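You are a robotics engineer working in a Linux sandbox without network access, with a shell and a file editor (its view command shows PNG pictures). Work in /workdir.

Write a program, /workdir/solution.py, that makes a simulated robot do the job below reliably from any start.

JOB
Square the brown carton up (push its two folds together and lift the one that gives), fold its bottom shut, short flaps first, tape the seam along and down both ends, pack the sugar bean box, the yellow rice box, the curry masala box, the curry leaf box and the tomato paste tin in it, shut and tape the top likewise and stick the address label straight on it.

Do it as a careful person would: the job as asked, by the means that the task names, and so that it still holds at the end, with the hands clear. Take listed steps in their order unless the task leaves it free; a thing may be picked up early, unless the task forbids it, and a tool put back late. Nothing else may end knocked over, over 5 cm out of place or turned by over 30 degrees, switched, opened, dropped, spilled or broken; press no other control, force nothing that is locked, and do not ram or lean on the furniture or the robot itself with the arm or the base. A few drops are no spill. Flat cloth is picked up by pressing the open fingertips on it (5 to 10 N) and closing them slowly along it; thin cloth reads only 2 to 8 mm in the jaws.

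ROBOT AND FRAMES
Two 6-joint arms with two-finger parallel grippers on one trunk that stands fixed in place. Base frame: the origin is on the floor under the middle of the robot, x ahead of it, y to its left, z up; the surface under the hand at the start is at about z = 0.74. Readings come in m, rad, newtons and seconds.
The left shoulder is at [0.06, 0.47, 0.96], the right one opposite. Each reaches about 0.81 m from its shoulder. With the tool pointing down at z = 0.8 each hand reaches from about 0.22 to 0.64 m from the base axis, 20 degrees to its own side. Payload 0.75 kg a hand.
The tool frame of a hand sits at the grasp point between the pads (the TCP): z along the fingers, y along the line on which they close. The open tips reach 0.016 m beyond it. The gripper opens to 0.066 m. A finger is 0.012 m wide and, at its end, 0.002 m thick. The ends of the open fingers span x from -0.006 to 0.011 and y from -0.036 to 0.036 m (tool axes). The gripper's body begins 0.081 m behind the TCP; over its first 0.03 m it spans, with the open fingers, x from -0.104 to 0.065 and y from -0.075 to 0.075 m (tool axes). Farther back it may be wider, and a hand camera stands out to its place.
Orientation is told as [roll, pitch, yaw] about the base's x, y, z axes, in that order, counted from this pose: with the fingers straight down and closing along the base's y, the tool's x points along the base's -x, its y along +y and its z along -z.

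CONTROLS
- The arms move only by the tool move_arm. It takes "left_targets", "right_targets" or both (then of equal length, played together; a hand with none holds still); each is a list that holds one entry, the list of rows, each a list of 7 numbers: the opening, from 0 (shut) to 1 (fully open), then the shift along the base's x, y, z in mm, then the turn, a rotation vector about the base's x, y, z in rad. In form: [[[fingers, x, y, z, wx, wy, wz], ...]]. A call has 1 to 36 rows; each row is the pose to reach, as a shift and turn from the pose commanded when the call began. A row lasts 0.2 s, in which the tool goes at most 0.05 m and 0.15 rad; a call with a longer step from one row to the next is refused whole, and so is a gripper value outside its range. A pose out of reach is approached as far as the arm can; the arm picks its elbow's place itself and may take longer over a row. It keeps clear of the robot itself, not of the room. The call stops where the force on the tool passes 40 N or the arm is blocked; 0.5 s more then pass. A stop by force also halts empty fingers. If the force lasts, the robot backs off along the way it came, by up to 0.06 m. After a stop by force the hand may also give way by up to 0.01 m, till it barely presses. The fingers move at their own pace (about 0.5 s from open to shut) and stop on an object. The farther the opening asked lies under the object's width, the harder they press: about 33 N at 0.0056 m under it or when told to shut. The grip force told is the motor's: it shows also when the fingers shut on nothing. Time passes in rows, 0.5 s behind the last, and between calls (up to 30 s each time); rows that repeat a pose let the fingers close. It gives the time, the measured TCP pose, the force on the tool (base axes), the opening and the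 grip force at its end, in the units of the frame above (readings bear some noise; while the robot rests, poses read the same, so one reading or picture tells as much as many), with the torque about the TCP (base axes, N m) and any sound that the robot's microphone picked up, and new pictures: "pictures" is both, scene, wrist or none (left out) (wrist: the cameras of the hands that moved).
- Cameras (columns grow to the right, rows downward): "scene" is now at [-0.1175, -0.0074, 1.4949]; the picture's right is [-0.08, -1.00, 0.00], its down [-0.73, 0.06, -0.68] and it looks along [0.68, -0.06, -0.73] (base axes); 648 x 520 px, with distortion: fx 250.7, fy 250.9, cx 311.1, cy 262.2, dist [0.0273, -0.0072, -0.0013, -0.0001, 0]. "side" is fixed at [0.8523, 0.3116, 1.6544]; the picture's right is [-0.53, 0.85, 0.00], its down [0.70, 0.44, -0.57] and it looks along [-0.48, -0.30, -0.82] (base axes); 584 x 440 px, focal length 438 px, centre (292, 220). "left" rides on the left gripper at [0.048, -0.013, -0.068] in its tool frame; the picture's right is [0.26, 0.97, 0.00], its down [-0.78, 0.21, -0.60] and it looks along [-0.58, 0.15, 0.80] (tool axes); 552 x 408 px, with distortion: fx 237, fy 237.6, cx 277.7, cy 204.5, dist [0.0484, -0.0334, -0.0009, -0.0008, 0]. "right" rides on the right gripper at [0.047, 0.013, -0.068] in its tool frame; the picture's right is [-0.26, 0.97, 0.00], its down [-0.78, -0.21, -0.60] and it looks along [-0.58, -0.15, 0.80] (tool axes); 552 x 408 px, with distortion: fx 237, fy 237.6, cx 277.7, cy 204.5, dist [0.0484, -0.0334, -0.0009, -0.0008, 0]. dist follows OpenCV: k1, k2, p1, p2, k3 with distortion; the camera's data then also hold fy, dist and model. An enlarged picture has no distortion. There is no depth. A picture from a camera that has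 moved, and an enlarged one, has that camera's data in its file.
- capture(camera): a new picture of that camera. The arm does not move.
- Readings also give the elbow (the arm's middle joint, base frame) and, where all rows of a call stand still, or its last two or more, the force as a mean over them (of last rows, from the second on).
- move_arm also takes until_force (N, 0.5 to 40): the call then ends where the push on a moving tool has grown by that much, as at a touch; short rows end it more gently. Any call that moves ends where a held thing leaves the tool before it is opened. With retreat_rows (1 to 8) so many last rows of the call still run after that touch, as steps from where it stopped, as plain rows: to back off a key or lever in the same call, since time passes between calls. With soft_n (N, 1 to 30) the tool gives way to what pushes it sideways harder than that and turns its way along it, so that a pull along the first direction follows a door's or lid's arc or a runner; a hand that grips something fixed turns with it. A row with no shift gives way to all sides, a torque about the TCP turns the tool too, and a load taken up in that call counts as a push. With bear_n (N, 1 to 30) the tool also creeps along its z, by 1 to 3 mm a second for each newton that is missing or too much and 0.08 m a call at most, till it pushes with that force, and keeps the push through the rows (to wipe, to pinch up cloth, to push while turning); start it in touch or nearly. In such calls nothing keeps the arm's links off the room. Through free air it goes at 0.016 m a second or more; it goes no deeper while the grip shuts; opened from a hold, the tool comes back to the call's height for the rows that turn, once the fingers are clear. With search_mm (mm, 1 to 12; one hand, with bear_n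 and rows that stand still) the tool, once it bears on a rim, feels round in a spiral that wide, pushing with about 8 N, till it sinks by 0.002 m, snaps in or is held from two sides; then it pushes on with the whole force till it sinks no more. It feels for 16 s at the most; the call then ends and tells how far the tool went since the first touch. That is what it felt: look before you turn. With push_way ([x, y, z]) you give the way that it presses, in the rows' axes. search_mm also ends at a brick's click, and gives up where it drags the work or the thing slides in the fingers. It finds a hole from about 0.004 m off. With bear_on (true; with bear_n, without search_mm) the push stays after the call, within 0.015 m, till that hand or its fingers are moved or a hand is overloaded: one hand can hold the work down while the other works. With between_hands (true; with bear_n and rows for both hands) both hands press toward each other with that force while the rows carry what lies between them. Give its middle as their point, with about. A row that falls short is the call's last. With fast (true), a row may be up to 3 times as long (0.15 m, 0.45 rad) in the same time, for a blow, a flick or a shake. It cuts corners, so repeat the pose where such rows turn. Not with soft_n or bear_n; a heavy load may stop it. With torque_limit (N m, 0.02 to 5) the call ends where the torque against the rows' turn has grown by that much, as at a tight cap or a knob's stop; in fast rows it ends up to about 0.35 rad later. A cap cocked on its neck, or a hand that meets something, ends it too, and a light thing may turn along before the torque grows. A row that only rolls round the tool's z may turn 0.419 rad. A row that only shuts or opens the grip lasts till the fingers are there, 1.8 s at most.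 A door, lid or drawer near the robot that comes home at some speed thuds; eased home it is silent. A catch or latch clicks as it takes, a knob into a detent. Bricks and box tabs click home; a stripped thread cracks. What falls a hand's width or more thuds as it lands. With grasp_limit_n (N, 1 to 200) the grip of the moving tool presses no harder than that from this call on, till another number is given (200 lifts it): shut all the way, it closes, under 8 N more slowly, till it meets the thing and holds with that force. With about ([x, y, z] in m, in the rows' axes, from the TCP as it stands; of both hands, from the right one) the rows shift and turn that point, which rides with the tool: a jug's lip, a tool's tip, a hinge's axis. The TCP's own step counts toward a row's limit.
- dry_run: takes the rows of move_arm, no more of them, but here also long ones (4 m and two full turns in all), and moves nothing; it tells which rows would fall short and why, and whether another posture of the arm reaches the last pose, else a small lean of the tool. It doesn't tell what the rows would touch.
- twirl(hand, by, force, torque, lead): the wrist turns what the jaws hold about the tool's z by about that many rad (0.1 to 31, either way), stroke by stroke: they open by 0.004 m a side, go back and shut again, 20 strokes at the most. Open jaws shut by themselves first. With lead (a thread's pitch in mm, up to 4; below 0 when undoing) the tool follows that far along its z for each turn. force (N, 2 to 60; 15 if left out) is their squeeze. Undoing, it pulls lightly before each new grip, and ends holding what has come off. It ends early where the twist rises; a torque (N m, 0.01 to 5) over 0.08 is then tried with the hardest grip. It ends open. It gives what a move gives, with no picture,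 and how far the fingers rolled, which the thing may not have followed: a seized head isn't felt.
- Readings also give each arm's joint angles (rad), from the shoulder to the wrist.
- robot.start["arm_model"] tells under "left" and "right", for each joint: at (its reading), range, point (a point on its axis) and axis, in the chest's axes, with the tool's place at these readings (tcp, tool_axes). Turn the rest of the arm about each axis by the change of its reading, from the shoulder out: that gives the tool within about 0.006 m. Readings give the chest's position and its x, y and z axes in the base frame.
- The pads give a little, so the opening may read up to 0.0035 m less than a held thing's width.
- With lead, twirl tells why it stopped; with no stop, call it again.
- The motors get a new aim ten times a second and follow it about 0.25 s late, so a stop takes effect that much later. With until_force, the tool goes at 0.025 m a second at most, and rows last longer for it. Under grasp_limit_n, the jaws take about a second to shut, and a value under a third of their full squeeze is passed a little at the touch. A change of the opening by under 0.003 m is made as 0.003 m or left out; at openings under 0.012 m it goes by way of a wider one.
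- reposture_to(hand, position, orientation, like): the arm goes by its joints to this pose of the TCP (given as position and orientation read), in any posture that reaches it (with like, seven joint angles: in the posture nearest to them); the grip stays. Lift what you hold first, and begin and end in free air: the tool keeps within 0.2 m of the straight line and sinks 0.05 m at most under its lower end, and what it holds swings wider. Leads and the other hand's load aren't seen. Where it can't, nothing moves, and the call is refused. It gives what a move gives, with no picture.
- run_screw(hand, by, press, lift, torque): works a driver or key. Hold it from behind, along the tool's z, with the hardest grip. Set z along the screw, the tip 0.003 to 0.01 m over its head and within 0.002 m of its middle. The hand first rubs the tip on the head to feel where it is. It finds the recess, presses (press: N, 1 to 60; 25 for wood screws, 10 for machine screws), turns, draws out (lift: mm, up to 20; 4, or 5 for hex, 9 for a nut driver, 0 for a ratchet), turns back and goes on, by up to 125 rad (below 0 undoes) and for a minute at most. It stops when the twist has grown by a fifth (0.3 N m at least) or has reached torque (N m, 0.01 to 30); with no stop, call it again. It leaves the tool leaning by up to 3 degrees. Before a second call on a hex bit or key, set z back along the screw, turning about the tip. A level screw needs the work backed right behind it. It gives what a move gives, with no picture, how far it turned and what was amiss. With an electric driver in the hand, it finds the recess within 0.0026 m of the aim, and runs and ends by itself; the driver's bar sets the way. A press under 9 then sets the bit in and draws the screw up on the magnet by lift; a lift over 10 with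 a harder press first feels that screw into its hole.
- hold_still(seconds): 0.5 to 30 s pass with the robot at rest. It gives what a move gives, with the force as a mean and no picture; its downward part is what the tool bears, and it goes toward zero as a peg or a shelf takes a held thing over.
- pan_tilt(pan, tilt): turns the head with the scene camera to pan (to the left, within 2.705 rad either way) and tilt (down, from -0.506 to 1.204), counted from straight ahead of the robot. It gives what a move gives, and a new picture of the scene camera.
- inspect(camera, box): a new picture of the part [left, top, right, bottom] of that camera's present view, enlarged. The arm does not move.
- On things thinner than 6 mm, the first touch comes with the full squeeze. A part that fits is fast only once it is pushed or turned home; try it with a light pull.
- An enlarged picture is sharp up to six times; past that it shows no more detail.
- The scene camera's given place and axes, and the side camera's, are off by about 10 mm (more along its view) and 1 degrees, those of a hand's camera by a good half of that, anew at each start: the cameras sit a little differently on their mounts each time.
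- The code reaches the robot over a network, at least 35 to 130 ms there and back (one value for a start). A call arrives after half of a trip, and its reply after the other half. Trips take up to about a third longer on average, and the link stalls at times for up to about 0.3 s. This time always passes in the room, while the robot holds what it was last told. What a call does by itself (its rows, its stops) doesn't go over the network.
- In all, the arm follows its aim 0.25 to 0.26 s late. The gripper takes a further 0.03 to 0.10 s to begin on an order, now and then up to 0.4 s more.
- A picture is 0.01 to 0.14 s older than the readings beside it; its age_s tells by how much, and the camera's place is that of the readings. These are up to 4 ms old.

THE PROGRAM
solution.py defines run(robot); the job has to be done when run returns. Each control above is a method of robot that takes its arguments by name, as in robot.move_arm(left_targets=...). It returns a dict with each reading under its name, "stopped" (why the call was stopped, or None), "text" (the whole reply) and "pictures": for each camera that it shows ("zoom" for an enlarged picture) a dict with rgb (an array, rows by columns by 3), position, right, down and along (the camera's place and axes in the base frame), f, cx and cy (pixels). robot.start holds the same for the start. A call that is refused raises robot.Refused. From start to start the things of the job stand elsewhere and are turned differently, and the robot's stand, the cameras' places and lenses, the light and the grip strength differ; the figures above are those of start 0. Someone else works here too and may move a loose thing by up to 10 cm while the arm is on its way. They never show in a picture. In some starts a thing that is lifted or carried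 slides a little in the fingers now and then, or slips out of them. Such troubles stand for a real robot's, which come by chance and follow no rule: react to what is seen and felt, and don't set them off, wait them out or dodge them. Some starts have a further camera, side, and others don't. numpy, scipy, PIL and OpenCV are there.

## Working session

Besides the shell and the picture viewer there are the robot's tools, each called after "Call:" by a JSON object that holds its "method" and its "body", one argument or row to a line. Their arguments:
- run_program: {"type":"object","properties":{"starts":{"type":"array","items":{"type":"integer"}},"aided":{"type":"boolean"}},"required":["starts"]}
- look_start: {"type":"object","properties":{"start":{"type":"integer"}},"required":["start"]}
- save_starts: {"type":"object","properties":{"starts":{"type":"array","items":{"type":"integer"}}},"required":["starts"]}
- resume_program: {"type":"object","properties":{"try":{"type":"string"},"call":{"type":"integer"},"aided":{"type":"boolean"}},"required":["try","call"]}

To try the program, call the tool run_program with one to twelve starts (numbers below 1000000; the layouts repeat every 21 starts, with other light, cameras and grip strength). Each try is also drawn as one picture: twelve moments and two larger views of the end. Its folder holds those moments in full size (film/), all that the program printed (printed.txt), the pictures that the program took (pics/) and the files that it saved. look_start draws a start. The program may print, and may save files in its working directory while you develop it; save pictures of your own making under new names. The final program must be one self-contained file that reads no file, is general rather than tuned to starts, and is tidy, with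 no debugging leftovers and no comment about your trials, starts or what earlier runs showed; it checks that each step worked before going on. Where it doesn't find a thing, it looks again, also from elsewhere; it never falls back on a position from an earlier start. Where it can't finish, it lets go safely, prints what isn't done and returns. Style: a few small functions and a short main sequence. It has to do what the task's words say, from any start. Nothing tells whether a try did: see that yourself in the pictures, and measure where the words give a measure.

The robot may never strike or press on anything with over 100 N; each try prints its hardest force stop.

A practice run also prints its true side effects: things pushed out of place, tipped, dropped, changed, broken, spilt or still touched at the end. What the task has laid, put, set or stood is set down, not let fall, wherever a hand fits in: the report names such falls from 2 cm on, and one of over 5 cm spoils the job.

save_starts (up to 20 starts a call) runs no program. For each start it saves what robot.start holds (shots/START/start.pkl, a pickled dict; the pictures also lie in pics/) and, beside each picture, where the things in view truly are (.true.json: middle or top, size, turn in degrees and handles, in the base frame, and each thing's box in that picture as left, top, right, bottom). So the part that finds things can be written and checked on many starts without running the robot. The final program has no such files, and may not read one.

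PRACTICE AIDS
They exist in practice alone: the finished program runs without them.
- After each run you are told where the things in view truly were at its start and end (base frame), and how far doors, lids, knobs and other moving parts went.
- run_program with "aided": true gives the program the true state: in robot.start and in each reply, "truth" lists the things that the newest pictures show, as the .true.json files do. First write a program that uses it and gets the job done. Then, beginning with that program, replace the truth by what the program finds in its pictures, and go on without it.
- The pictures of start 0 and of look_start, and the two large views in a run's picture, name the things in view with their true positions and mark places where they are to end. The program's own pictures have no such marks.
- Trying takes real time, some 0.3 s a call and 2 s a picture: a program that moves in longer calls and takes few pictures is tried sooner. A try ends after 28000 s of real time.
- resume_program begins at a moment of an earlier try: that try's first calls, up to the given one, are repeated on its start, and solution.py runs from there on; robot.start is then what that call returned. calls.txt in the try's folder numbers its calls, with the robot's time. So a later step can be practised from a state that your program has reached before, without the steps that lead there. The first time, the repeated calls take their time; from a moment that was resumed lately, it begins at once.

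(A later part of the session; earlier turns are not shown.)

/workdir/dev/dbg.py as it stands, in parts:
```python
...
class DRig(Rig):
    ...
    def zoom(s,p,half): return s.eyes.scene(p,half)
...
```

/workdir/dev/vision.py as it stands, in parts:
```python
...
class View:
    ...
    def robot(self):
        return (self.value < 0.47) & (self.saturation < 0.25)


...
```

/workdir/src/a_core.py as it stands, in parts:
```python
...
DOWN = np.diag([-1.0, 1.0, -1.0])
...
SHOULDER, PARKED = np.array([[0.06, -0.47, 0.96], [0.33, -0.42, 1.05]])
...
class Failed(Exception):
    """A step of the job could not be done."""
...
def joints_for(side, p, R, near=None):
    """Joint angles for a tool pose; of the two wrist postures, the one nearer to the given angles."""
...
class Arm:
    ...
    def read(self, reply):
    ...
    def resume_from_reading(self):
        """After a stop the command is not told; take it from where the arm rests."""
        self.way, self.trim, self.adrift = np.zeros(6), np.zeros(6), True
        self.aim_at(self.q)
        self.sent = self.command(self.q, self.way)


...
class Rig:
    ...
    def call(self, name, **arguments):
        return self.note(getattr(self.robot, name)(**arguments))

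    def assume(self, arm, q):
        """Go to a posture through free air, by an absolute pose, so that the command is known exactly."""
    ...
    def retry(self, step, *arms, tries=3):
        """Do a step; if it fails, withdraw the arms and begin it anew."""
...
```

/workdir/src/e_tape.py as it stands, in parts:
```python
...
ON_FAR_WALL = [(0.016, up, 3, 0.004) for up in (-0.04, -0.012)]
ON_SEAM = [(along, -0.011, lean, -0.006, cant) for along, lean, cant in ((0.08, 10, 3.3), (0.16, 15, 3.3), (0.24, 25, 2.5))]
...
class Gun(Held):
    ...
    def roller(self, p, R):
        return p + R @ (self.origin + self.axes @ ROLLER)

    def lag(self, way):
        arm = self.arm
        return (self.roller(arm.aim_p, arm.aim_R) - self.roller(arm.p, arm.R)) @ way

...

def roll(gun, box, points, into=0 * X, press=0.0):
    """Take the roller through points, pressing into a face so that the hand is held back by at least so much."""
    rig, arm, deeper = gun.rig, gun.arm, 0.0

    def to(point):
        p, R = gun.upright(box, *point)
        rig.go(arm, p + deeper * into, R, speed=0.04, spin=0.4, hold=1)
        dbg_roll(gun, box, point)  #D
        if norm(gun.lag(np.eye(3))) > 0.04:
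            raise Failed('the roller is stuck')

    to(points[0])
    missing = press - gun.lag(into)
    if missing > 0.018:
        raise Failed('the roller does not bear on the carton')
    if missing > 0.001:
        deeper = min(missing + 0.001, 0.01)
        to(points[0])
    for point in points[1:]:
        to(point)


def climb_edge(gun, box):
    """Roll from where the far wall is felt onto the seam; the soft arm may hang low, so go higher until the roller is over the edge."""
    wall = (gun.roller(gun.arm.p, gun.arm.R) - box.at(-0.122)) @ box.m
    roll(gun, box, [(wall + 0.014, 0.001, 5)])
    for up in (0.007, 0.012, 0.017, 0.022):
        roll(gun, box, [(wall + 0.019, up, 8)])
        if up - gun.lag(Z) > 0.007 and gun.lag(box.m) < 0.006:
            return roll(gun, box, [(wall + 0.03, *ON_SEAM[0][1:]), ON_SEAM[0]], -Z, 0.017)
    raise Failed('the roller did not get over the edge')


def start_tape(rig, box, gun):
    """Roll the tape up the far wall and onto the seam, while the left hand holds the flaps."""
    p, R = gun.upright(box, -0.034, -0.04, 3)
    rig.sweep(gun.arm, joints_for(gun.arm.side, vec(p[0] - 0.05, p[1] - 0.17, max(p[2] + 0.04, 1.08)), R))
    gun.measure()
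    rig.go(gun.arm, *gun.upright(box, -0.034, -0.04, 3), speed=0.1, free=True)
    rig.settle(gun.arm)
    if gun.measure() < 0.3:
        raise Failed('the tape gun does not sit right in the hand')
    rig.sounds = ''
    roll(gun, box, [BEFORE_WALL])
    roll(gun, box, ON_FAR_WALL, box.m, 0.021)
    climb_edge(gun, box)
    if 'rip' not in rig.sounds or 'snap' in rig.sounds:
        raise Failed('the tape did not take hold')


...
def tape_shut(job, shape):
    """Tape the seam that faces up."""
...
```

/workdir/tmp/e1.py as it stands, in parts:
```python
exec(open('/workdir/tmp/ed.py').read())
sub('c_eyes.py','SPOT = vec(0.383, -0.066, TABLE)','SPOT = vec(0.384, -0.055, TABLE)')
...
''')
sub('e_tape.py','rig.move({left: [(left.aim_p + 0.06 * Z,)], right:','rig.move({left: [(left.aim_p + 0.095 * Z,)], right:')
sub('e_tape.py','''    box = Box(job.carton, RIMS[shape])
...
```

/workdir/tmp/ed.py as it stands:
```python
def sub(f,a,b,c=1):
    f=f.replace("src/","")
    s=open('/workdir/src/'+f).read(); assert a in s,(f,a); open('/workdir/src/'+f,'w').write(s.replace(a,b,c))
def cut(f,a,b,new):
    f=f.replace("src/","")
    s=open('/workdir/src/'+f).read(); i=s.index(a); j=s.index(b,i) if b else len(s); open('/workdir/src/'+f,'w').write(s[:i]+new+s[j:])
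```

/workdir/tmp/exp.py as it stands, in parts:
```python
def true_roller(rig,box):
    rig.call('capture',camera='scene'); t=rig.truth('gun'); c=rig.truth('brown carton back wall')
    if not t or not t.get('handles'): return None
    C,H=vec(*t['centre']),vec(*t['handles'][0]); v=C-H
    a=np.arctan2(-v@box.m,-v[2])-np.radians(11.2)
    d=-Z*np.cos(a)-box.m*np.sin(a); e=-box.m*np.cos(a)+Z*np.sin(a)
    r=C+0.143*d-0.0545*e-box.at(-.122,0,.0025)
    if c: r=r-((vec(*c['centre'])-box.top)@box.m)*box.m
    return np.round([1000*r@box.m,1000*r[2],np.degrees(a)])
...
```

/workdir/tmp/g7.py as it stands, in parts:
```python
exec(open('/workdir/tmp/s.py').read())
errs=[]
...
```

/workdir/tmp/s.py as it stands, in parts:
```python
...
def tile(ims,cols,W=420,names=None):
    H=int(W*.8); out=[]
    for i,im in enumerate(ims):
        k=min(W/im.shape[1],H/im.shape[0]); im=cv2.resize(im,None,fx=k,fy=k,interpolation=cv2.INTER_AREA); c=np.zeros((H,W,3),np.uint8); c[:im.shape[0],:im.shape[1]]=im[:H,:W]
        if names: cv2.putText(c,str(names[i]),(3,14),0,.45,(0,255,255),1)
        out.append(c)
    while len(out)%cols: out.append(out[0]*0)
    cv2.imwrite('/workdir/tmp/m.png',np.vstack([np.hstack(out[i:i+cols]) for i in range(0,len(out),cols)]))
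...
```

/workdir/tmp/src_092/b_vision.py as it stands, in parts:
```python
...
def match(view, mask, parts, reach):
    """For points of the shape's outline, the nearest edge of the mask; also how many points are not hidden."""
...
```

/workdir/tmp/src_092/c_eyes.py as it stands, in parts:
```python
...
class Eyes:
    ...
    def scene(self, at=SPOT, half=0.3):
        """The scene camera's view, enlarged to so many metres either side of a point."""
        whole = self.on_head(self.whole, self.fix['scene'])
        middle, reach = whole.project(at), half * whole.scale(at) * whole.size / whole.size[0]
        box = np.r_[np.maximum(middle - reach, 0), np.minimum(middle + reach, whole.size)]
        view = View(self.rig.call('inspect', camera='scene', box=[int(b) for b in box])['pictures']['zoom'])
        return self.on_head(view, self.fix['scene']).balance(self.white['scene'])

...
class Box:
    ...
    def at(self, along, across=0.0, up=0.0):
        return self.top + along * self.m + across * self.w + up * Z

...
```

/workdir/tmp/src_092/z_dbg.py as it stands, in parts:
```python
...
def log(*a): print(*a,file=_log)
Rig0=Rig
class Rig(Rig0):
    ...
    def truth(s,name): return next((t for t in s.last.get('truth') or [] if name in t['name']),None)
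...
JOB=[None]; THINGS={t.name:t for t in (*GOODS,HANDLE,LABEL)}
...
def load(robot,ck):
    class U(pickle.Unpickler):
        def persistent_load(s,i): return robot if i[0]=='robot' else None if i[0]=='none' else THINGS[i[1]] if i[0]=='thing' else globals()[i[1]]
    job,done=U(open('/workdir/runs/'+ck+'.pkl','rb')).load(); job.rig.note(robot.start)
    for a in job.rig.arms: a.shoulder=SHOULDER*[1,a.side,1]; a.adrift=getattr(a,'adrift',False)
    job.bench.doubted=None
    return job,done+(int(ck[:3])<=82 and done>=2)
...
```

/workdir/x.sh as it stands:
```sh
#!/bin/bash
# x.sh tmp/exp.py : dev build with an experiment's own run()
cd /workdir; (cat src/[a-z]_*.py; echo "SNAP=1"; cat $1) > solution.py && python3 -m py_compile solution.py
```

```bash
cd /workdir; grep -v "^held\|kbf\|slack\|ftf" runs/102_start102/log.txt | cut -c1-150 | tail -n +6 | head -50; ls runs/102_start102/pics | grep zoom.png
```

```text
gun [-3.9  0.4  3.5] [-0.2 -4.5  0. ] 0.45
gun [ 2.   0.1 -1. ] [0.1 0.7 0.1] 0.82
===== 0.008
  cmd (-16, -40) model [-14.  -1. -49.] lag [-2.  1.  9.] f [-8. 10. -3.] true [-12. -47.   2.] 
  cmd (16, -40) model [  0.  -2. -47.] lag [16.  6.  7.] f [-10.  10.  -3.] true [-11. -47.   9.] rip
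  cmd (16, -40) model [  6.  -2. -47.] lag [16.  6.  7.] f [-11.   9.  -3.] true [-11. -47.  11.] 
  cmd (16, -12) model [  6.  -2. -19.] lag [16.  6.  7.] f [-5.  0. -8.] true [-11. -19.  11.] rip
  cmd (22, 4) model [11. -2.  2.] lag [12.  2.  1.] f [-5.  3. -4.] true [-7.  2. 11.] 
  cmd (11, 20) model [10.  3. 15.] lag [ 1. -3.  5.] f [-3.  4. -5.] true [14. 15.  7.] 
  cmd (22, -11) model [14.  7.  9.] lag [  8. -13. -20.] f [-4.  6. 16.] true [18. 10. 10.] rip
  cmd (50, -11) model [40.  2.  9.] lag [ 10.  -8. -20.] f [-5.  8.  7.] true [43. 10. 11.] rip
   sounds  rip rip rip rip
[490]  text: ['heard: snap']
gun [1.2 0.4 1.4] [0.2 1.  0. ] 0.82
===== 0.016
  cmd (-16, -40) model [-14.  -2. -50.] lag [-2.  2. 10.] f [-8. 11. -3.] true [-12. -48.   2.] 
  cmd (16, -40) model [  2.  -2. -47.] lag [14.  6.  7.] f [-10.  10.  -4.] true [-11. -47.   8.] 
  cmd (16, -40) model [  7.  -2. -48.] lag [17.  6.  8.] f [-11.   8.  -3.] true [-11. -48.  10.] rip
  cmd (16, -12) model [  7.  -2. -20.] lag [17.  6.  8.] f [ -6.   2. -10.] true [-13. -20.  11.] rip
  cmd (23, 5) model [11. -0.  2.] lag [11.  0.  3.] f [-4.  3. -6.] true [-7.  2. 11.] 
  cmd (19, 21) model [21.  0. 12.] lag [-2. -0.  9.] f [-7. 10. -1.] true [28. 11.  5.] 
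  cmd (30, -11) model [23.  7.  9.] lag [  7. -13. -20.] f [-2. -0. 14.] true [27. 10. 10.] rip
  cmd (50, -11) model [41.  2.  9.] lag [  9.  -8. -20.] f [-5.  7.  7.] true [44.  9. 11.] rip
   sounds  rip rip rip rip
[519]  text: ['heard: snap']
[521]  STOP stopped in row 5 (right hand): the arm was blocked; the commanded pose is now the measured one
502_zoom.png
503_zoom.png
508_zoom.png
516_zoom.png
520_zoom.png
540_zoom.png
546_zoom.png
550_zoom.png
570_zoom.png
```

```bash
cd /workdir; cat > tmp/near.py <<'EOF'
import glob,re,sys
for f in sorted(sum([glob.glob(f'/workdir/runs/{p}_start*/log.txt') for p in sys.argv[1:]],[])):
    L=open(f).read().split('\n')
    for i,l in enumerate(L):
        if '(0.24, -0.011, 25' in l:
            out=[]
            for k in L[i:i+24]:
                m=re.match(r'\s+\d+ \((.*?)\) \[(.*?)\] \[(.*?)\] (r*)',k)
                if m:
                    p=[float(x) for x in m[1].split(',')]; d=[int(float(x)) for x in m[2].split()]
                    show=p[0] in(.24,.248,.226) and p[1]>-.05
                    if show or snap: out.append(('SNAP@%d:'%p[2] if snap else '')+f"{p[0]*1000+d[0]:.0f},{p[1]*1000+d[2]:.0f}{m[4]}")
                    snap=False
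                    if p[0]>=.31: break
                elif 'snap' in k: snap=True
                elif 'TROUBLE' in k: out.append(k[:50]); break
            print(f[14:26].replace('_start',':').strip('/l'),' | '.join(out))
        snap=False
EOF
python3 tmp/near.py 092 096 091 | cut -c1-130
```

```text
091:69 227,6rr | 253,-19 | 237,-23r | 231,-24 | 228,-38 | SNAP@50:312,30
091:69 230,5rrr | 250,-18 | 239,-22r | 239,-23 | SNAP@58:238,-43rr | SNAP@50:311,27
091:71 232,6rr | 256,-21 | 240,-26r | 240,-27 | 238,-39r | SNAP@50:314,29
091:71 232,6rr | 254,-19 | 242,-23r | 241,-39r | SNAP@57:241,-61r | SNAP@50:311,32
091:73 228,3rr | 253,-22 | 238,-26r | 236,-27 | 235,-41r | SNAP@50:312,28
091:73 229,6rrr | 249,-19 | 238,-24 | 236,-24r | SNAP@58:236,-42rr | SNAP@50:311,30
091:74 225,6rr | 254,-20 | 238,-24r | 233,-24 | 231,-40r | SNAP@44:230,-57
091:74 228,6rr | 250,-16 | 240,-20r | 238,-21 | 236,-38r | SNAP@57:236,-60r | SNAP@44:237,-56
091:77 225,4rr | 255,-23 | 240,-27r | 238,-27 | 236,-44r | SNAP@50:308,27
091:77 229,6rrr | 250,-18r | 243,-23r | 242,-41r | SNAP@57:241,-64r | SNAP@44:242,-60
091:78 226,5rrr | 257,-25 | 241,-30r | 239,-29 | 238,-42 | SNAP@50:311,29
091:78 231,5rr | 256,-20 | 245,-26r | 244,-41r | SNAP@57:243,-62r | SNAP@44:244,-60
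091:79 227,6rr | 256,-23 | 239,-26r | 234,-26 | 229,-38 | SNAP@50:312,31
091:79 234,6rr | 251,-19 | 242,-23r | 241,-40r | SNAP@57:240,-62r | SNAP@44:241,-61
091:80 227,5rr | 254,-23 | 237,-28r | 228,-27 | 222,-36 | SNAP@50:313,31
091:80 231,5rr | 254,-23 | 242,-29r | 242,-43r | SNAP@57:242,-65r | SNAP@50:311,28
091:83 231,5rr | 255,-21 | 242,-25r | 240,-37r | SNAP@44:240,-61
091:83 231,5rr | 251,-18 | 242,-23r | 240,-42r | SNAP@57:240,-64r | SNAP@44:241,-61
091:87 227,5rr | 255,-21 | 241,-26r | 239,-26 | 235,-41r | SNAP@44:233,-62
091:87 230,6rr | 250,-18 | 243,-23r | 241,-41r | SNAP@57:241,-63r | SNAP@44:241,-60
092:100 227,4rr | 256,-18 | 239,-23r | 235,-23 | 230,-42 | SNAP@50:311,27
092:100 232,5rr | 252,-12r | 241,-16r | 239,-16 | 238,-37r | SNAP@57:237,-59r | SNAP@50:237,-56
092:101 226,4rr | 254,-17 | 238,-21r | 235,-21 | 231,-41r | SNAP@50:313,31
092:101 232,5rrr | 250,-18 | 239,-22r | 237,-21 | 236,-40r | SNAP@57:237,-63r | SNAP@50:310,29
092:88 226,8rr | 255,-15 | 240,-19r | 238,-19 | 238,-40r | SNAP@50:310,32
092:88 228,6rr | 252,-15 | 240,-19r | 239,-19 | 239,-39r | SNAP@57:239,-61r | SNAP@44:240,-55
092:89 231,5rr | 252,-19 | 238,-24r | 237,-24 | 236,-40r | SNAP@50:309,32
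092:89 229,3rr | 249,-19r | 239,-24r | 236,-23 | 235,-41r | SNAP@57:235,-63r | SNAP@50:312,26
092:90 222,10rr | 250,-16 | 239,-21r | 235,-21 | 234,-37r | SNAP@44:234,-57
092:90 228,9rr | 252,-20r | 242,-23 | SNAP@58:241,-42rr | SNAP@50:311,29
092:91 226,3rr | 252,-17 | 239,-22r | 237,-23 | 237,-41r | SNAP@50:311,29
092:91 232,3rrr | 250,-16 | 238,-21r | 237,-22 | 237,-42r | SNAP@57:237,-64r | SNAP@44:238,-56
092:92 229,2rr | 252,-13 | 243,-19 | 242,-37 | SNAP@44:243,-58
092:92 226,5rr | 255,-19 | 242,-24r | 242,-43r | SNAP@44:242,-59
092:92 229,6rrr | 251,-18 | 244,-21r | 241,-42r | SNAP@57:241,-64r | SNAP@44:241,-60
092:93 230,6rr | 249,-25r | 241,-30 | 240,-31 | 239,-42r | SNAP@50:311,29
092:94 226,4rr | 254,-20 | 240,-25r | 239,-25 | 238,-39 | SNAP@50:313,31
092:94 231,4rrr | 250,-15 | 239,-21r | 236,-21 | 235,-41r | SNAP@57:236,-61r | SNAP@44:236,-56
092:95 227,4rr | 253,-18 | 236,-22r | 233,-23 | 231,-40r | SNAP@50:310,29
092:95 231,4rrr | 250,-16 | 237,-22r | 237,-23 | SNAP@58:236,-41rr | SNAP@50:311,29
092:96 228,6rr | 254,-24 | 241,-29r | 241,-40r | SNAP@50:311,30
092:96 229,6rr | 254,-21 | 241,-25r | 242,-39r | SNAP@57:241,-63r | SNAP@44:244,-57
092:97 224,5rr | 256,-20 | 242,-24r | 241,-43r | SNAP@50:312,29
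092:97 229,7rr | 253,-17 | 242,-22r | 241,-41r | SNAP@57:241,-63r | SNAP@44:241,-57
096:102 227,1rr | 251,-21 | 238,-26r | 235,-26 | 235,-42r | SNAP@50:309,30
096:102 233,3rr | 253,-23 | 242,-27r | SNAP@58:240,-39r | SNAP@50:312,31
096:103 232,5rr | 258,-23 | 244,-28 | 243,-40
096:103 228,6rr | 256,-21 | 244,-25r | 241,-41r | SNAP@50:313,31
096:103 231,6rrr | 251,-17 | 244,-20r | 241,-40r | SNAP@57:241,-63r | SNAP@44:242,-60
096:105 226,6rr | 258,-16 | 242,-19r | 239,-40r | SNAP@44:239,-55
096:105 231,5rrr | 254,-16 | 242,-21r | 241,-42r | SNAP@57:240,-64r | SNAP@44:241,-57
```

```bash
cd /workdir; grep -h -B1 -A1 "snap" runs/092_start9[0-7]/log.txt | grep -A1 "text" | grep -v "^--" | paste - - | grep -v "0.31, 0.03" | cut -c1-110 | head -14; python3 - <<'EOF'
import glob
exec(open('/workdir/tmp/s.py').read())
fs=[f for n in (88,89,90,91,94,95,96,97,100,101) for f in sorted(glob.glob(f'runs/092_start{n}/wall*n.png'))]+sorted(glob.glob('runs/096_start102/wall*n.png'))+sorted(glob.glob('runs/091_start73/wall*n.png'))
tile([cv2.imread(f) for f in fs],6,280,[f[14:].replace('/wall',' ')[:-5] for f in fs])
EOF
```

```text
[240]  text: ['heard: snap']	  240 (0.231, -0.058, 44.0) [3. 4. 1.] [ 3.  1. -8.]  [-1.2  1.3 -0.3]
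[503]  text: ['heard: rip, snap, rip']	  503 (0.226, -0.035, 58.0) [15.  2. -7.] [ 6. -1. -0.] rr [-1.   1.6  
[522]  text: ['heard: snap, rip']	  522 (0.226, -0.058, 57.0) [11.  2. -6.] [ 7. -0. -1.] r [-1.   1.9  0.5]
[525]  text: ['heard: snap']	  525 (0.231, -0.058, 44.0) [7. 4. 2.] [ 8.  8. -4.]  [-1.2  1.2  0.4]
[236]  text: ['heard: snap']	  236 (0.231, -0.058, 44.0) [12.  8.  0.] [ 5.  1. -8.]  [-1.9  1.6 -0.8]
[355]  text: ['heard: snap']	  355 (0.231, -0.058, 44.0) [11.  5. -1.] [ 5.  1. -8.]  [-1.3  1.5 -0. ]
[629]  text: ['heard: snap, rip']	  629 (0.226, -0.058, 57.0) [15.  3. -6.] [ 5.  1. -2.] r [-0.9  1.5  0.7]
[632]  text: ['heard: snap']	  632 (0.231, -0.058, 44.0) [10.  4. -2.] [ 7.  7. -6.]  [-0.9  1.1  0.5]
[545]  text: ['heard: snap, rip']	  545 (0.226, -0.058, 57.0) [10.  5. -3.] [ 6.  1. -1.] r [-1.1  1.4  0.6]
[548]  text: ['heard: snap']	  548 (0.231, -0.058, 44.0) [5. 3. 2.] [ 6.  7. -4.]  [-0.8  0.7  0. ]
[472]  text: ['heard: rip, snap, rip']	  472 (0.226, -0.035, 58.0) [10.  3. -6.] [ 7.  1. -1.] rr [-1.2  2.   
[511]  text: ['heard: snap, rip']	  511 (0.226, -0.058, 57.0) [15.  2. -5.] [ 7.  1. -0.] r [-1.3  2.   0.2]
[513]  text: ['heard: snap']	  513 (0.231, -0.058, 44.0) [13.  4.  1.] [ 9.  6. -5.]  [-0.9  1.1  0.5]
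[542]  text: ['heard: snap, rip']	  542 (0.226, -0.058, 57.0) [15.  2. -5.] [ 7. -0. -2.] r [-1.   1.7  0.3]
```

View /workdir/tmp/m.png

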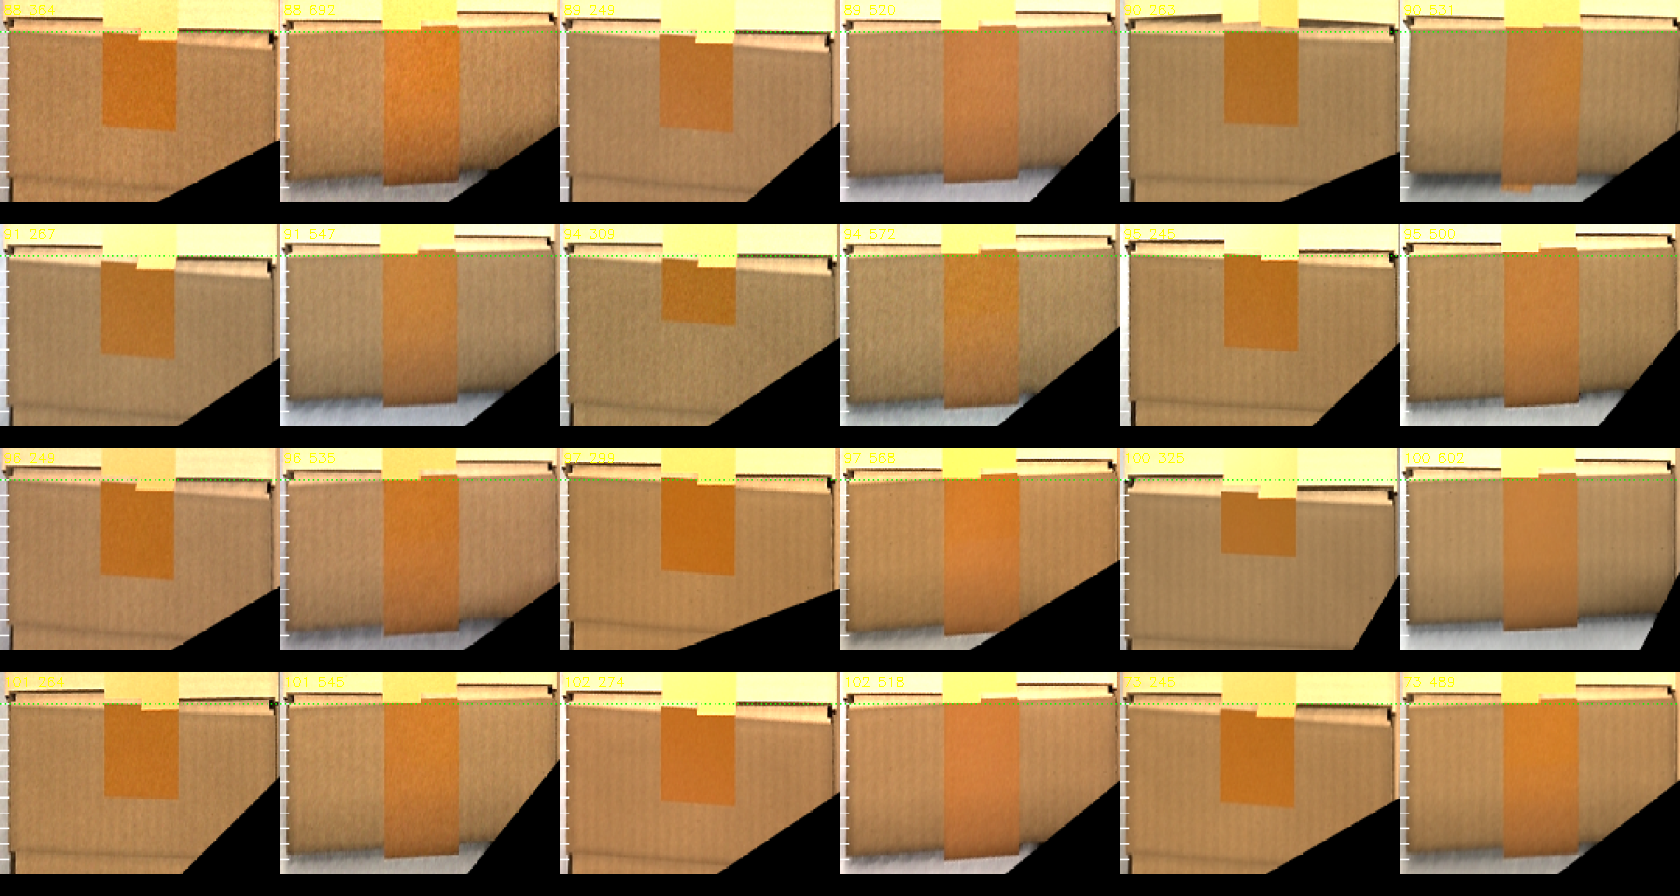

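```bash
cd /workdir; cp -r src tmp/src_102; python3 - <<'EOF'
exec(open('tmp/ed.py').read())
cut('e_tape.py','def climb_edge(gun, box):','def start_tape(','''def climb_edge(gun, box):
    """Roll up over the far edge and bear down just behind it, since the tape parts where it is left to span a long gap.

    The carton may have slid where its wall is felt late, and the soft arm may hang low."""
    wall, hang = (gun.roller(gun.arm.p, gun.arm.R) - box.at(-0.122)) @ box.m, np.clip(gun.lag(Z), 0, 0.01)
    landing = 0.007 + max(wall, 0) / 2
    roll(gun, box, [(wall + 0.016, hang - 0.003, 4), (landing, 0.018 + hang / 2, 8)])
    roll(gun, box, [(landing + 0.011, *ON_SEAM[0][1:])], -Z, 0.017)
    if gun.lag(-Z) < 0.009:
        raise Failed('the roller did not get over the edge')
    roll(gun, box, ON_SEAM[:1])


''')
EOF
sed -n '/^def climb_edge/,/^def finish_tape/p' src/e_tape.py; cat > tmp/edge1.py <<'EOF'
def run(robot):
    ck={774:'096_start102/ck448',853:'096_start105/ck503',815:'092_start90/ck458',280:'096_start102/ck189',341:'096_start105/ck228'}; t=min(ck,key=lambda k:abs(k-robot.start['t']))
    job,done=load(robot,ck[t]); JOB[0]=job
    job.rig.retry(lambda:tape_shut(job,closing if t>500 else upturned))
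EOF
sed -i "s/c=rig.truth('brown carton back wall')/c=rig.truth('brown carton back wall') or rig.truth('NONE')/" tmp/edge_common.py; cat tmp/edge_common.py tmp/edge1.py > tmp/exp.py; ./x.sh tmp/exp.py
```

```text
def climb_edge(gun, box):
    """Roll up over the far edge and bear down just behind it, since the tape parts where it is left to span a long gap.

    The carton may have slid where its wall is felt late, and the soft arm may hang low."""
    wall, hang = (gun.roller(gun.arm.p, gun.arm.R) - box.at(-0.122)) @ box.m, np.clip(gun.lag(Z), 0, 0.01)
    landing = 0.007 + max(wall, 0) / 2
    roll(gun, box, [(wall + 0.016, hang - 0.003, 4), (landing, 0.018 + hang / 2, 8)])
    roll(gun, box, [(landing + 0.011, *ON_SEAM[0][1:])], -Z, 0.017)
    if gun.lag(-Z) < 0.009:
        raise Failed('the roller did not get over the edge')
    roll(gun, box, ON_SEAM[:1])


def start_tape(rig, box, gun):
    """Roll the tape up the far wall and onto the seam, while the left hand holds the flaps."""
    p, R = gun.upright(box, -0.034, -0.04, 3)
    rig.sweep(gun.arm, joints_for(gun.arm.side, vec(p[0] - 0.05, p[1] - 0.17, max(p[2] + 0.04, 1.08)), R))
    gun.measure()
    rig.go(gun.arm, *gun.upright(box, -0.034, -0.04, 3), speed=0.1, free=True)
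    rig.settle(gun.arm)
    if gun.measure() < 0.3:
        raise Failed('the tape gun does not sit right in the hand')
    rig.sounds = ''
    roll(gun, box, [BEFORE_WALL])
    roll(gun, box, ON_FAR_WALL, box.m, 0.021)
    climb_edge(gun, box)
    if 'rip' not in rig.sounds or 'snap' in rig.sounds:
        raise Failed('the tape did not take hold')


def finish_tape(rig, box, gun):
```

```bash
cd /workdir; python3 - <<'EOF'
exec(open('tmp/ed.py').read())
sub('e_tape.py','''    roll(gun, box, [(landing + 0.011, *ON_SEAM[0][1:])], -Z, 0.017)
    if gun.lag(-Z) < 0.009:
        raise Failed('the roller did not get over the edge')
    roll(gun, box, ON_SEAM[:1])
''','''    roll(gun, box, [(landing + 0.011, *ON_SEAM[0][1:]), ON_SEAM[0]], -Z, 0.017, least=0.008)
''')
sub('e_tape.py','into=0 * X, press=0.0):','into=0 * X, press=0.0, least=-0.001):')
sub('e_tape.py','''    missing = press - gun.lag(into)
    if missing > 0.018:
        raise Failed('the roller does not bear on the carton')
''','''    if gun.lag(into) < least:
        raise Failed('the roller does not bear on the carton')
    missing = press - gun.lag(into)
''')
sub('e_tape.py','roll(gun, box, ON_FAR_WALL, box.m, 0.021)','roll(gun, box, ON_FAR_WALL, box.m, 0.021, least=0.003)')
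EOF
./x.sh tmp/exp.py; grep -n "least" src/e_tape.py
```

```text
175:def roll(gun, box, points, into=0 * X, press=0.0, least=-0.001):
176:    """Take the roller through points, pressing into a face so that the hand is held back by at least so much."""
187:    if gun.lag(into) < least:
204:    roll(gun, box, [(landing + 0.011, *ON_SEAM[0][1:]), ON_SEAM[0]], -Z, 0.017, least=0.008)
218:    roll(gun, box, ON_FAR_WALL, box.m, 0.021, least=0.003)
```

Call:
{"method": "resume_program", "body": {
  "try": "096_start105",
  "call": 503,
  "aided": true
}}

```text
start 105: the program ran to its end; ended at 969 s after 92 calls; force stops 0; side effects: none; picture: runs/103_start105/film.png
truly, at the start (base frame, m): brown carton middle [0.35, -0.03, 0.742], turned -81.0 degrees; sugar bean box middle [0.329, 0.158, 0.761], turned 20.0 degrees; brown carton inside top [0.306, -0.037, 0.828], turned -81.0 degrees; yellow rice box middle [0.282, 0.334, 0.761], turned -127.0 degrees; curry masala box middle [0.521, 0.071, 0.755], turned 15.0 degrees; curry leaf box middle [0.45, 0.199, 0.754], turned -3.0 degrees; tomato paste tin middle [0.252, -0.398, 0.759], turned -117.0 degrees; address label middle [0.581, 0.265, 0.815], turned -123.0 degrees; label feeder middle [0.603, 0.251, 0.777], turned -123.0 degrees; brown carton left top flap middle [0.433, 0.02, 0.749], turned to 0.0 degrees (shut 90.0, open 0.0); brown carton left wall middle [0.344, 0.005, 0.749], turned to 2.0 degrees (shut 90.0, open 0.0); brown carton left bottom flap middle [0.255, -0.01, 0.749], turned to 0.0 degrees (shut 90.0, open 0.0); brown carton front bottom flap middle [0.257, -0.045, 0.742], turned to 0.0 degrees (shut 90.0, open 0.0); brown carton front top flap middle [0.442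, -0.014, 0.742], turned to 0.0 degrees (shut 90.0, open 0.0); brown carton back bottom flap middle [0.285, -0.213, 0.752], turned to 0.0 degrees (shut 90.0, open 0.0); brown carton back wall middle [0.378, -0.197, 0.752], turned to 178.0 degrees (shut 90.0, open 0.0)
truly, at the end (base frame, m): brown carton middle [0.352, -0.118, 0.792], turned 159.0 degrees; sugar bean box middle [0.319, -0.009, 0.768], turned 69.0 degrees; brown carton inside top [0.384, -0.037, 0.748], turned 159.0 degrees; yellow rice box middle [0.386, -0.041, 0.764], turned -111.0 degrees; curry masala box middle [0.311, -0.013, 0.804], turned -110.0 degrees; curry leaf box middle [0.384, -0.011, 0.799], turned 68.0 degrees; tomato paste tin middle [0.357, -0.079, 0.804], turned -48.0 degrees; address label middle [0.581, 0.265, 0.815], turned -123.0 degrees; red tape gun middle [0.438, -0.387, 0.769], turned 18.0 degrees; brown carton front top flap middle [0.368, -0.078, 0.843], turned to 89.9 degrees (shut 90.0, open 0.0); label feeder middle [0.603, 0.251, 0.777], turned -123.0 degrees; brown carton left top flap middle [0.453, -0.066, 0.839], turned to 90.1 degrees (shut 90.0, open 0.0)
truly, parts that move: brown carton left top flap turns from 90 (shut) to 0 (open) degrees: 0 at the start, 0 to 148.1 on the way, 90.1 at the end; brown carton left wall turns from 90 (shut) to 0 (open) degrees: 2 at the start, 2 to 135 on the way, 87.8 at the end; brown carton left bottom flap turns from 90 (shut) to 0 (open) degrees: 0 at the start, -0.9 to 147.1 on the way, 89.7 at the end; brown carton front bottom flap turns from 90 (shut) to 0 (open) degrees: 0 at the start, -0.6 to 90.3 on the way, 90 at the end; brown carton front top flap turns from 90 (shut) to 0 (open) degrees: 0 at the start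, -64.3 to 90.3 on the way, 89.9 at the end; brown carton back bottom flap turns from 90 (shut) to 0 (open) degrees: 0 at the start, -1.5 to 90.3 on the way, 90 at the end; brown carton back wall turns from 90 (shut) to 0 (open) degrees: 178 at the start, 45 to 178 on the way, 92.2 at the end; brown carton back top flap turns from 90 (shut) to 0 (open) degrees: 0 at the start, -63.8 to 90.3 on the way, 90.3 at the end
```

Call:
{"method": "resume_program", "body": {
  "try": "096_start105",
  "call": 228,
  "aided": true
}}

```text
start 105: the program ran to its end; ended at 507 s after 121 calls; force stops 1, the hardest at 40 N; side effects: none; picture: runs/104_start105/film.png
truly, at the start (base frame, m): brown carton middle [0.35, -0.03, 0.742], turned -81.0 degrees; sugar bean box middle [0.329, 0.158, 0.761], turned 20.0 degrees; brown carton inside top [0.306, -0.037, 0.828], turned -81.0 degrees; yellow rice box middle [0.282, 0.334, 0.761], turned -127.0 degrees; curry masala box middle [0.521, 0.071, 0.755], turned 15.0 degrees; curry leaf box middle [0.45, 0.199, 0.754], turned -3.0 degrees; tomato paste tin middle [0.252, -0.398, 0.759], turned -117.0 degrees; address label middle [0.581, 0.265, 0.815], turned -123.0 degrees; label feeder middle [0.603, 0.251, 0.777], turned -123.0 degrees; brown carton left top flap middle [0.433, 0.02, 0.749], turned to 0.0 degrees (shut 90.0, open 0.0); brown carton left wall middle [0.344, 0.005, 0.749], turned to 2.0 degrees (shut 90.0, open 0.0); brown carton left bottom flap middle [0.255, -0.01, 0.749], turned to 0.0 degrees (shut 90.0, open 0.0); brown carton front bottom flap middle [0.257, -0.045, 0.742], turned to 0.0 degrees (shut 90.0, open 0.0); brown carton front top flap middle [0.442, -0.014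, 0.742], turned to 0.0 degrees (shut 90.0, open 0.0); brown carton back bottom flap middle [0.285, -0.213, 0.752], turned to 0.0 degrees (shut 90.0, open 0.0); brown carton back wall middle [0.378, -0.197, 0.752], turned to 178.0 degrees (shut 90.0, open 0.0)
truly, at the end (base frame, m): brown carton middle [0.366, -0.148, 0.876], turned -18.0 degrees; sugar bean box middle [0.379, 0.275, 0.761], turned 20.0 degrees; brown carton inside top [0.393, -0.065, 0.921], turned -18.0 degrees; yellow rice box middle [0.282, 0.334, 0.761], turned -127.0 degrees; curry masala box middle [0.497, 0.357, 0.755], turned -30.0 degrees; curry leaf box middle [0.45, 0.199, 0.754], turned -3.0 degrees; tomato paste tin middle [0.252, -0.398, 0.759], turned -117.0 degrees; address label middle [0.581, 0.265, 0.815], turned -123.0 degrees; red tape gun middle [0.44, -0.385, 0.769], turned 18.0 degrees; brown carton front bottom flap middle [0.379, -0.107, 0.927], turned to 90.0 degrees (shut 90.0, open 0.0); brown carton front top flap middle [0.367, -0.147, 0.783], turned to 1.0 degrees (shut 90.0, open 0.0); brown carton right bottom flap middle [0.471, -0.089, 0.922], turned to 92.1 degrees (shut 90.0, open 0.0); brown carton left bottom flap middle [0.32, -0.044, 0.923], turned to 90.1 degrees (shut 90.0, open 0.0); brown carton right wall middle [0.512, -0.103, 0.876], turned to 87.8 degrees (shut 90.0, open 0.0); label feeder middle [0.603, 0.251, 0.777], turned -123.0 degrees; brown carton back bottom flap middle [0.412, -0.026, 0.927], turned to 90.3 degrees (shut 90.0, open 0.0)
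truly, parts that move: brown carton left top flap turns from 90 (shut) to 0 (open) degrees: 0 at the start, 0 to 0 on the way, 0 at the end; brown carton left wall turns from 90 (shut) to 0 (open) degrees: 2 at the start, 2 to 135 on the way, 87.8 at the end; brown carton left bottom flap turns from 90 (shut) to 0 (open) degrees: 0 at the start, -0.9 to 147.1 on the way, 90.1 at the end; brown carton front bottom flap turns from 90 (shut) to 0 (open) degrees: 0 at the start, -0.6 to 90.3 on the way, 90 at the end; brown carton front top flap turns from 90 (shut) to 0 (open) degrees: 0 at the start, -1.1 to 2.7 on the way, 1 at the end; brown carton back bottom flap turns from 90 (shut) to 0 (open) degrees: 0 at the start, -1.5 to 90.3 on the way, 90.3 at the end; brown carton back wall turns from 90 (shut) to 0 (open) degrees: 178 at the start, 45 to 178 on the way, 92.2 at the end; brown carton back top flap turns from 90 (shut) to 0 (open) degrees: 0 at the start, -0.7 to 3 on the way, -0.3 at the end
```

```bash
cd /workdir; for r in 103 104; do grep -E "cmd|TROUBLE|^tape|STOP" runs/${r}_start105/log.txt | sed 's/model//; s/\.//g; s/  */ /g' | cut -c1-120; echo; done
```

```text
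 cmd (-16, -40) [-17 4 -37] lag [ 1 -4 -3] f [-8 11 -2] true [-13 -35 3] 
 cmd (16, -40) [ -5 2 -36] lag [21 2 -4] f [-12 8 -3] true [ -9 -35 8] rip
 cmd (16, -12) [-4 -0 -9] lag [20 4 -3] f [-5 -1 -8] true [-8 -8 8] rip
 cmd (12, -3) [1 1 5] lag [10 -1 -8] f [-4 2 -6] true [-3 6 7] 
 cmd (7, 18) [ 6 5 25] lag [ 1 -5 -7] f [-4 6 -3] true [ 5 27 9] 
 cmd (18, -11) [11 7 8] lag [ 7 -13 -19] f [-5 6 15] true [13 10 12] rip
 cmd (80, -11) [74 2 8] lag [ 6 -8 -19] f [-4 8 4] true [79 10 10] rip, rip
 cmd (80, -11) [75 2 8] lag [ 5 -8 -19] f [-3 5 1] true [79 9 11] 
 cmd (160, -11) [157 5 8] lag [ 3 -11 -19] f [-2 8 4] true [162 10 15] rip, rip
 cmd (240, -11) [230 1 5] lag [ 10 -7 -16] f [-3 -6 2] true [225 9 29] rip, rip, rip
 cmd (256, -2) [258 2 3] lag [-2 -2 -5] f [ 1 7 -4] true [261 5 25] 
 cmd (270, -4) [270 1 -6] lag [ 0 -1 2] f [-3 -7 -6] true [274 -5 30] 
 cmd (274, -8) [276 1 -9] lag [-2 -1 1] f [-5 -7 -5] true [280 -9 45] 
 cmd (266, -16) [267 1 -18] lag [-1 -1 2] f [-5 -7 -3] true [272 -19 57] 
 cmd (248, -16) [254 1 -15] lag [-6 -1 -1] f [ 6 9 -5] true [260 -18 56] rip
 cmd (226, -18) [241 4 -20] lag [-15 -4 2] f [10 7 -6] true [259 -32 50] rip
 cmd (226, -35) [240 3 -41] lag [-14 -3 6] f [ 6 1 -1] true [260 -55 50] rip
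 cmd (226, -58) [240 4 -64] lag [-14 -4 6] f [ 6 0 -2] true [259 -78 49] snap, rip
 cmd (228, -58) [240 4 -58] lag [-12 -4 -0] f [ 6 8 -7] true [261 -70 42] 
 cmd (231, -58) [241 5 -56] lag [-10 -5 -2] f [ 6 8 -6] true [262 -65 37] snap
 cmd (234, -58) [245 5 -54] lag [-11 -5 -4] f [ 7 7 -4] true [265 -61 31] 
 cmd (238, -58) [249 8 -52] lag [-11 -8 -6] f [ 6 6 -2] true [274 -58 24] 
 cmd (290, -45) [289 0 -46] lag [ 1 -0 1] f [-4 -7 -5] true [311 -52 29] 
 cmd (310, 30) [312 -1 30] lag [-2 1 0] f [-5 -8 -5] true [330 20 45] 
tape 1 [029, 027, 028, 028, 025, 023, 022]
tape -1 [027, 027, 027, 026, 018, 024, 025]

 cmd (-16, -40) [-16 2 -39] lag [-0 -2 -1] f [-12 11 1] true [-11 -36 3] 
 cmd (16, -40) [ -2 1 -37] lag [18 3 -3] f [-13 10 0] true [ -3 -35 7] rip
 cmd (16, -40) [ -1 1 -36] lag [21 3 -4] f [-14 8 -0] true [ -3 -34 8] 
 cmd (16, -12) [ 1 -2 -14] lag [19 6 2] f [ 3 -11 -11] true [ -4 -13 8] rip
 cmd (17, -1) [ 9 -2 6] lag [ 8 2 -8] f [-3 1 -5] true [5 7 8] 
 cmd (7, 19) [10 2 24] lag [-3 -2 -5] f [-0 -2 -8] true [13 25 9] 
 cmd (18, -11) [12 -2 9] lag [ 7 -4 -20] f [-8 9 8] true [14 10 12] rip
 cmd (80, -11) [75 -1 9] lag [ 5 -5 -20] f [-6 7 8] true [78 10 12] rip, rip
 cmd (80, -11) [76 -1 9] lag [ 4 -5 -20] f [-3 5 3] true [78 10 12] 
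 cmd (160, -11) [155 -1 9] lag [ 5 -5 -20] f [-3 7 7] true [158 10 16] rip, rip
 cmd (240, -11) [228 -2 5] lag [ 12 -4 -16] f [-1 -5 7] true [226 8 30] rip, rip
 cmd (256, -2) [258 3 4] lag [-2 -3 -6] f [ 1 8 -0] true [264 5 24] rip
 cmd (270, -4) [274 1 -4] lag [-4 -1 -0] f [-2 -6 -8] true [277 -3 30] 
 cmd (274, -8) [277 1 -9] lag [-3 -1 1] f [-4 -7 -7] true [282 -9 44] 
 cmd (266, -16) [268 -1 -20] lag [-2 1 4] f [-1 -1 -3] true [272 -20 58] 
 cmd (248, -16) [257 2 -18] lag [-9 -2 2] f [ 8 6 -3] true [265 -21 55] 
 cmd (226, -18) [243 4 -23] lag [-17 -4 5] f [10 6 -5] true [262 -35 50] rip
 cmd (226, -35) [240 2 -43] lag [-14 -2 8] f [ 6 0 -1] true [261 -55 51] rip
 cmd (226, -58) [239 2 -65] lag [-13 -2 7] f [ 5 1 -1] true [261 -77 50] 
 cmd (228, -58) [238 1 -61] lag [-10 -1 3] f [ 5 5 -6] true [262 -72 43] 
 cmd (231, -58) [240 4 -57] lag [-9 -4 -1] f [ 4 2 -7] true [263 -65 37] snap
 cmd (234, -58) [242 5 -53] lag [-8 -5 -5] f [ 3 0 -7] true [265 -59 32] 
 cmd (238, -58) [248 6 -52] lag [-10 -6 -6] f [ 4 0 -6] true [272 -56 25] 
 cmd (290, -45) [293 1 -45] lag [-3 -1 0] f [-3 -8 -7] true [314 -51 30] 
 cmd (310, 30) [313 2 30] lag [-3 -2 -0] f [-6 -7 -8] true [332 21 45] 
[339] STOP stopped in row 3 (right hand): the force on the tool passed its limit at 40 N (the readings are from after th
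tape 1 [027, 034, 032, 032, 031, 03, 003]
tape -1 [031, 027, 028, 026, 001, -00, -00]
```

```bash
cd /workdir; cat runs/095_start103/printed.txt | tail -3; ls runs/095_start103/pics/*.png | tail -22 | xargs -n1 basename | tr '\n' ' '; tail -95 runs/095_start103/calls.txt | awk '{printf "%s:%s%s ", $1,$2,substr($4,1,1)}'; python3 - <<'EOF'
import glob
exec(open('/workdir/tmp/s.py').read())
fs=sorted(glob.glob('runs/095_start103/pics/*zoom.png'))
fs=fs[-15:]
tile([cv2.imread(f) for f in fs],5,330,[f[-12:] for f in fs])
EOF
```

```text
Stopped: the fingers missed what they were to grip. Not done: putting the tape gun back
403_left.png 420_zoom.png 421_zoom.png 425_right.png 443_zoom.png 478_zoom.png 479_zoom.png 484_zoom.png 491_zoom.png 495_zoom.png 536_zoom.png 537_zoom.png 539_right.png 541_zoom.png 542_zoom.png 544_left.png 563_right.png 581_zoom.png 582_zoom.png 583_zoom.png 598_zoom.png 612_zoom.png 477:813.4m 478:815.2m 479:817.3r 480:820.3m 481:822.5m 482:823.9m 483:826.0r 484:826.1i 485:826.6i 486:831.7m 487:831.8c 488:834.2r 489:834.3i 490:834.6i 491:840.6m 492:840.7c 493:843.5r 494:845.0m 495:848.3r 496:849.1m 497:851.0m 498:852.4m 499:853.4m 500:854.4m 501:856.2m 502:857.0m 503:860.0m 504:864.8m 505:866.1m 506:867.1m 507:868.1m 508:871.5m 509:872.3m 510:872.4c 511:873.6m 512:874.6m 513:875.5m 514:879.1m 515:881.1m 516:887.9m 517:889.3m 518:890.1m 519:892.7m 520:894.7m 521:897.0r 522:897.8m 523:899.2m 524:907.0m 525:907.8m 526:909.8m 527:912.5r 528:912.6i 529:912.9i 530:913.1i 531:914.2m 532:918.0m 533:919.8m 534:921.4m 535:922.3m 536:923.3m 537:925.1m 538:926.5m 539:927.9m 540:929.3m 541:930.7m 542:932.1m 543:934.5r 544:934.6i 545:935.5m 546:939.1m 547:940.9m 548:942.5m 549:943.4m 550:944.4m 551:946.2m 552:947.6m 553:949.0m 554:950.4m 555:951.8m 556:953.2m 557:955.5r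 558:955.6i 559:956.5m 560:960.1m 561:961.9m 562:963.5m 563:964.5m 564:965.5m 565:967.2m 566:968.6m 567:970.0m 568:971.4m 569:972.8m 570:974.2m 571:976.5r 
```

View /workdir/tmp/m.png

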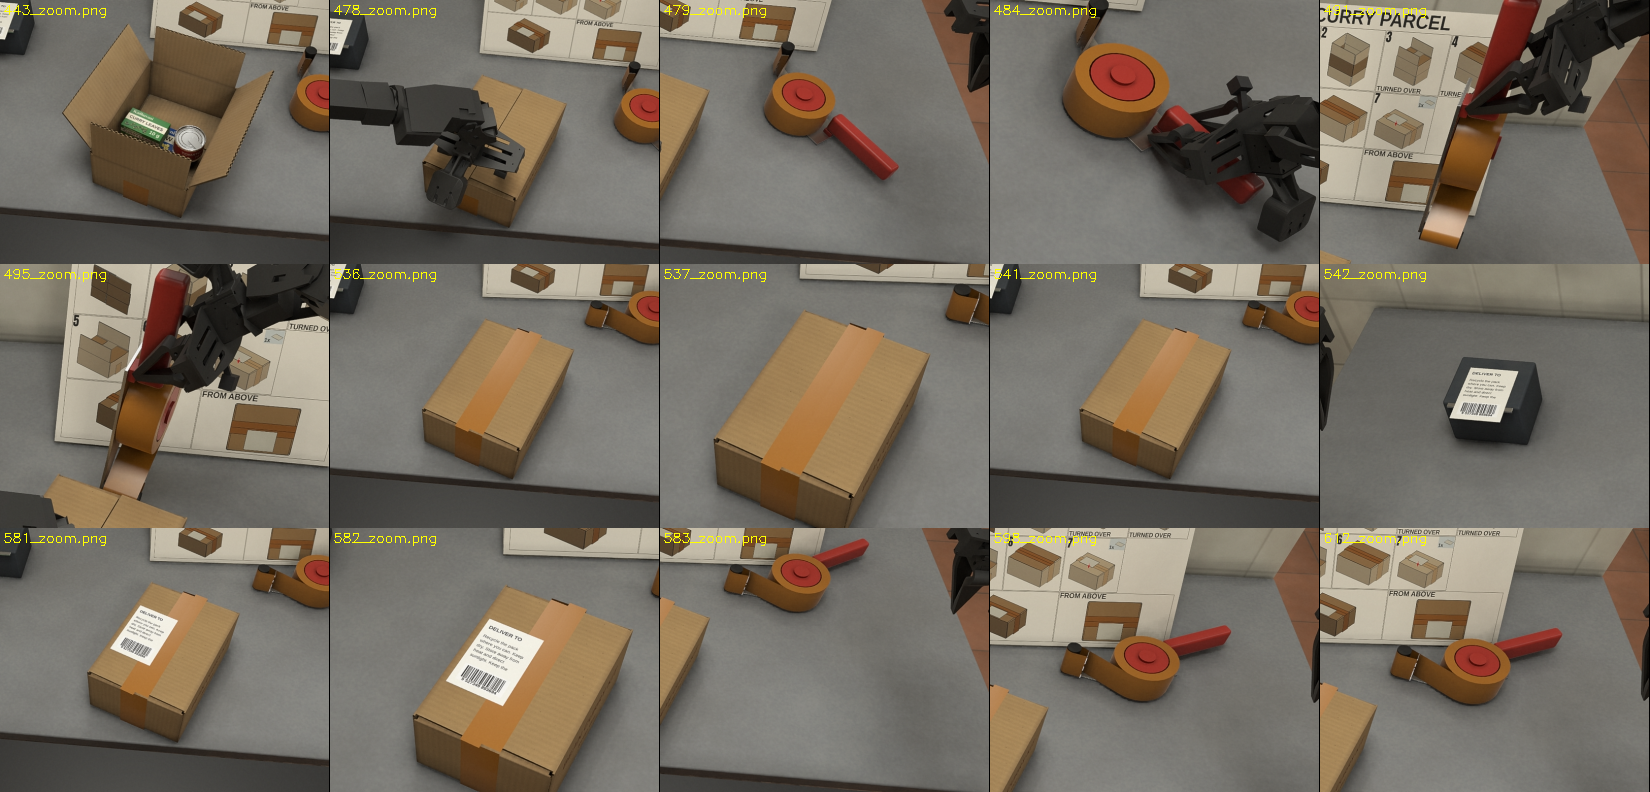

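```bash
cd /workdir; grep checkpoint runs/096_start103/log.txt | tail -2; CK=$(grep "checkpoint.*label" runs/096_start103/log.txt | awk '{print $2}'); cat > tmp/exp.py <<EOF
def run(robot):
    job,done=load(robot,'096_start103/ck$CK'); JOB[0]=job; rig=job.rig
    for a in rig.arms: a.resume_from_reading(); rig.assume(a,joints_for(a.side,PARKED*[1,a.side,1],DOWN))
    job.gun.touched=True
    p0=Rig0.pinch
    def pinch(s,ways,t):
        try: p0(s,ways,t)
        finally: job.eyes.scene(s.right.p,.15); s.call('capture',camera='right'); log(s.truth('gun'))
    Rig0.pinch=pinch
    rig.retry(job.gun.bring_home,tries=2)
EOF
./x.sh tmp/exp.py
```

```text
checkpoint 640 sticking the label on 1102 cpu 29
checkpoint 641 putting the tape gun back 1102 cpu 29
```

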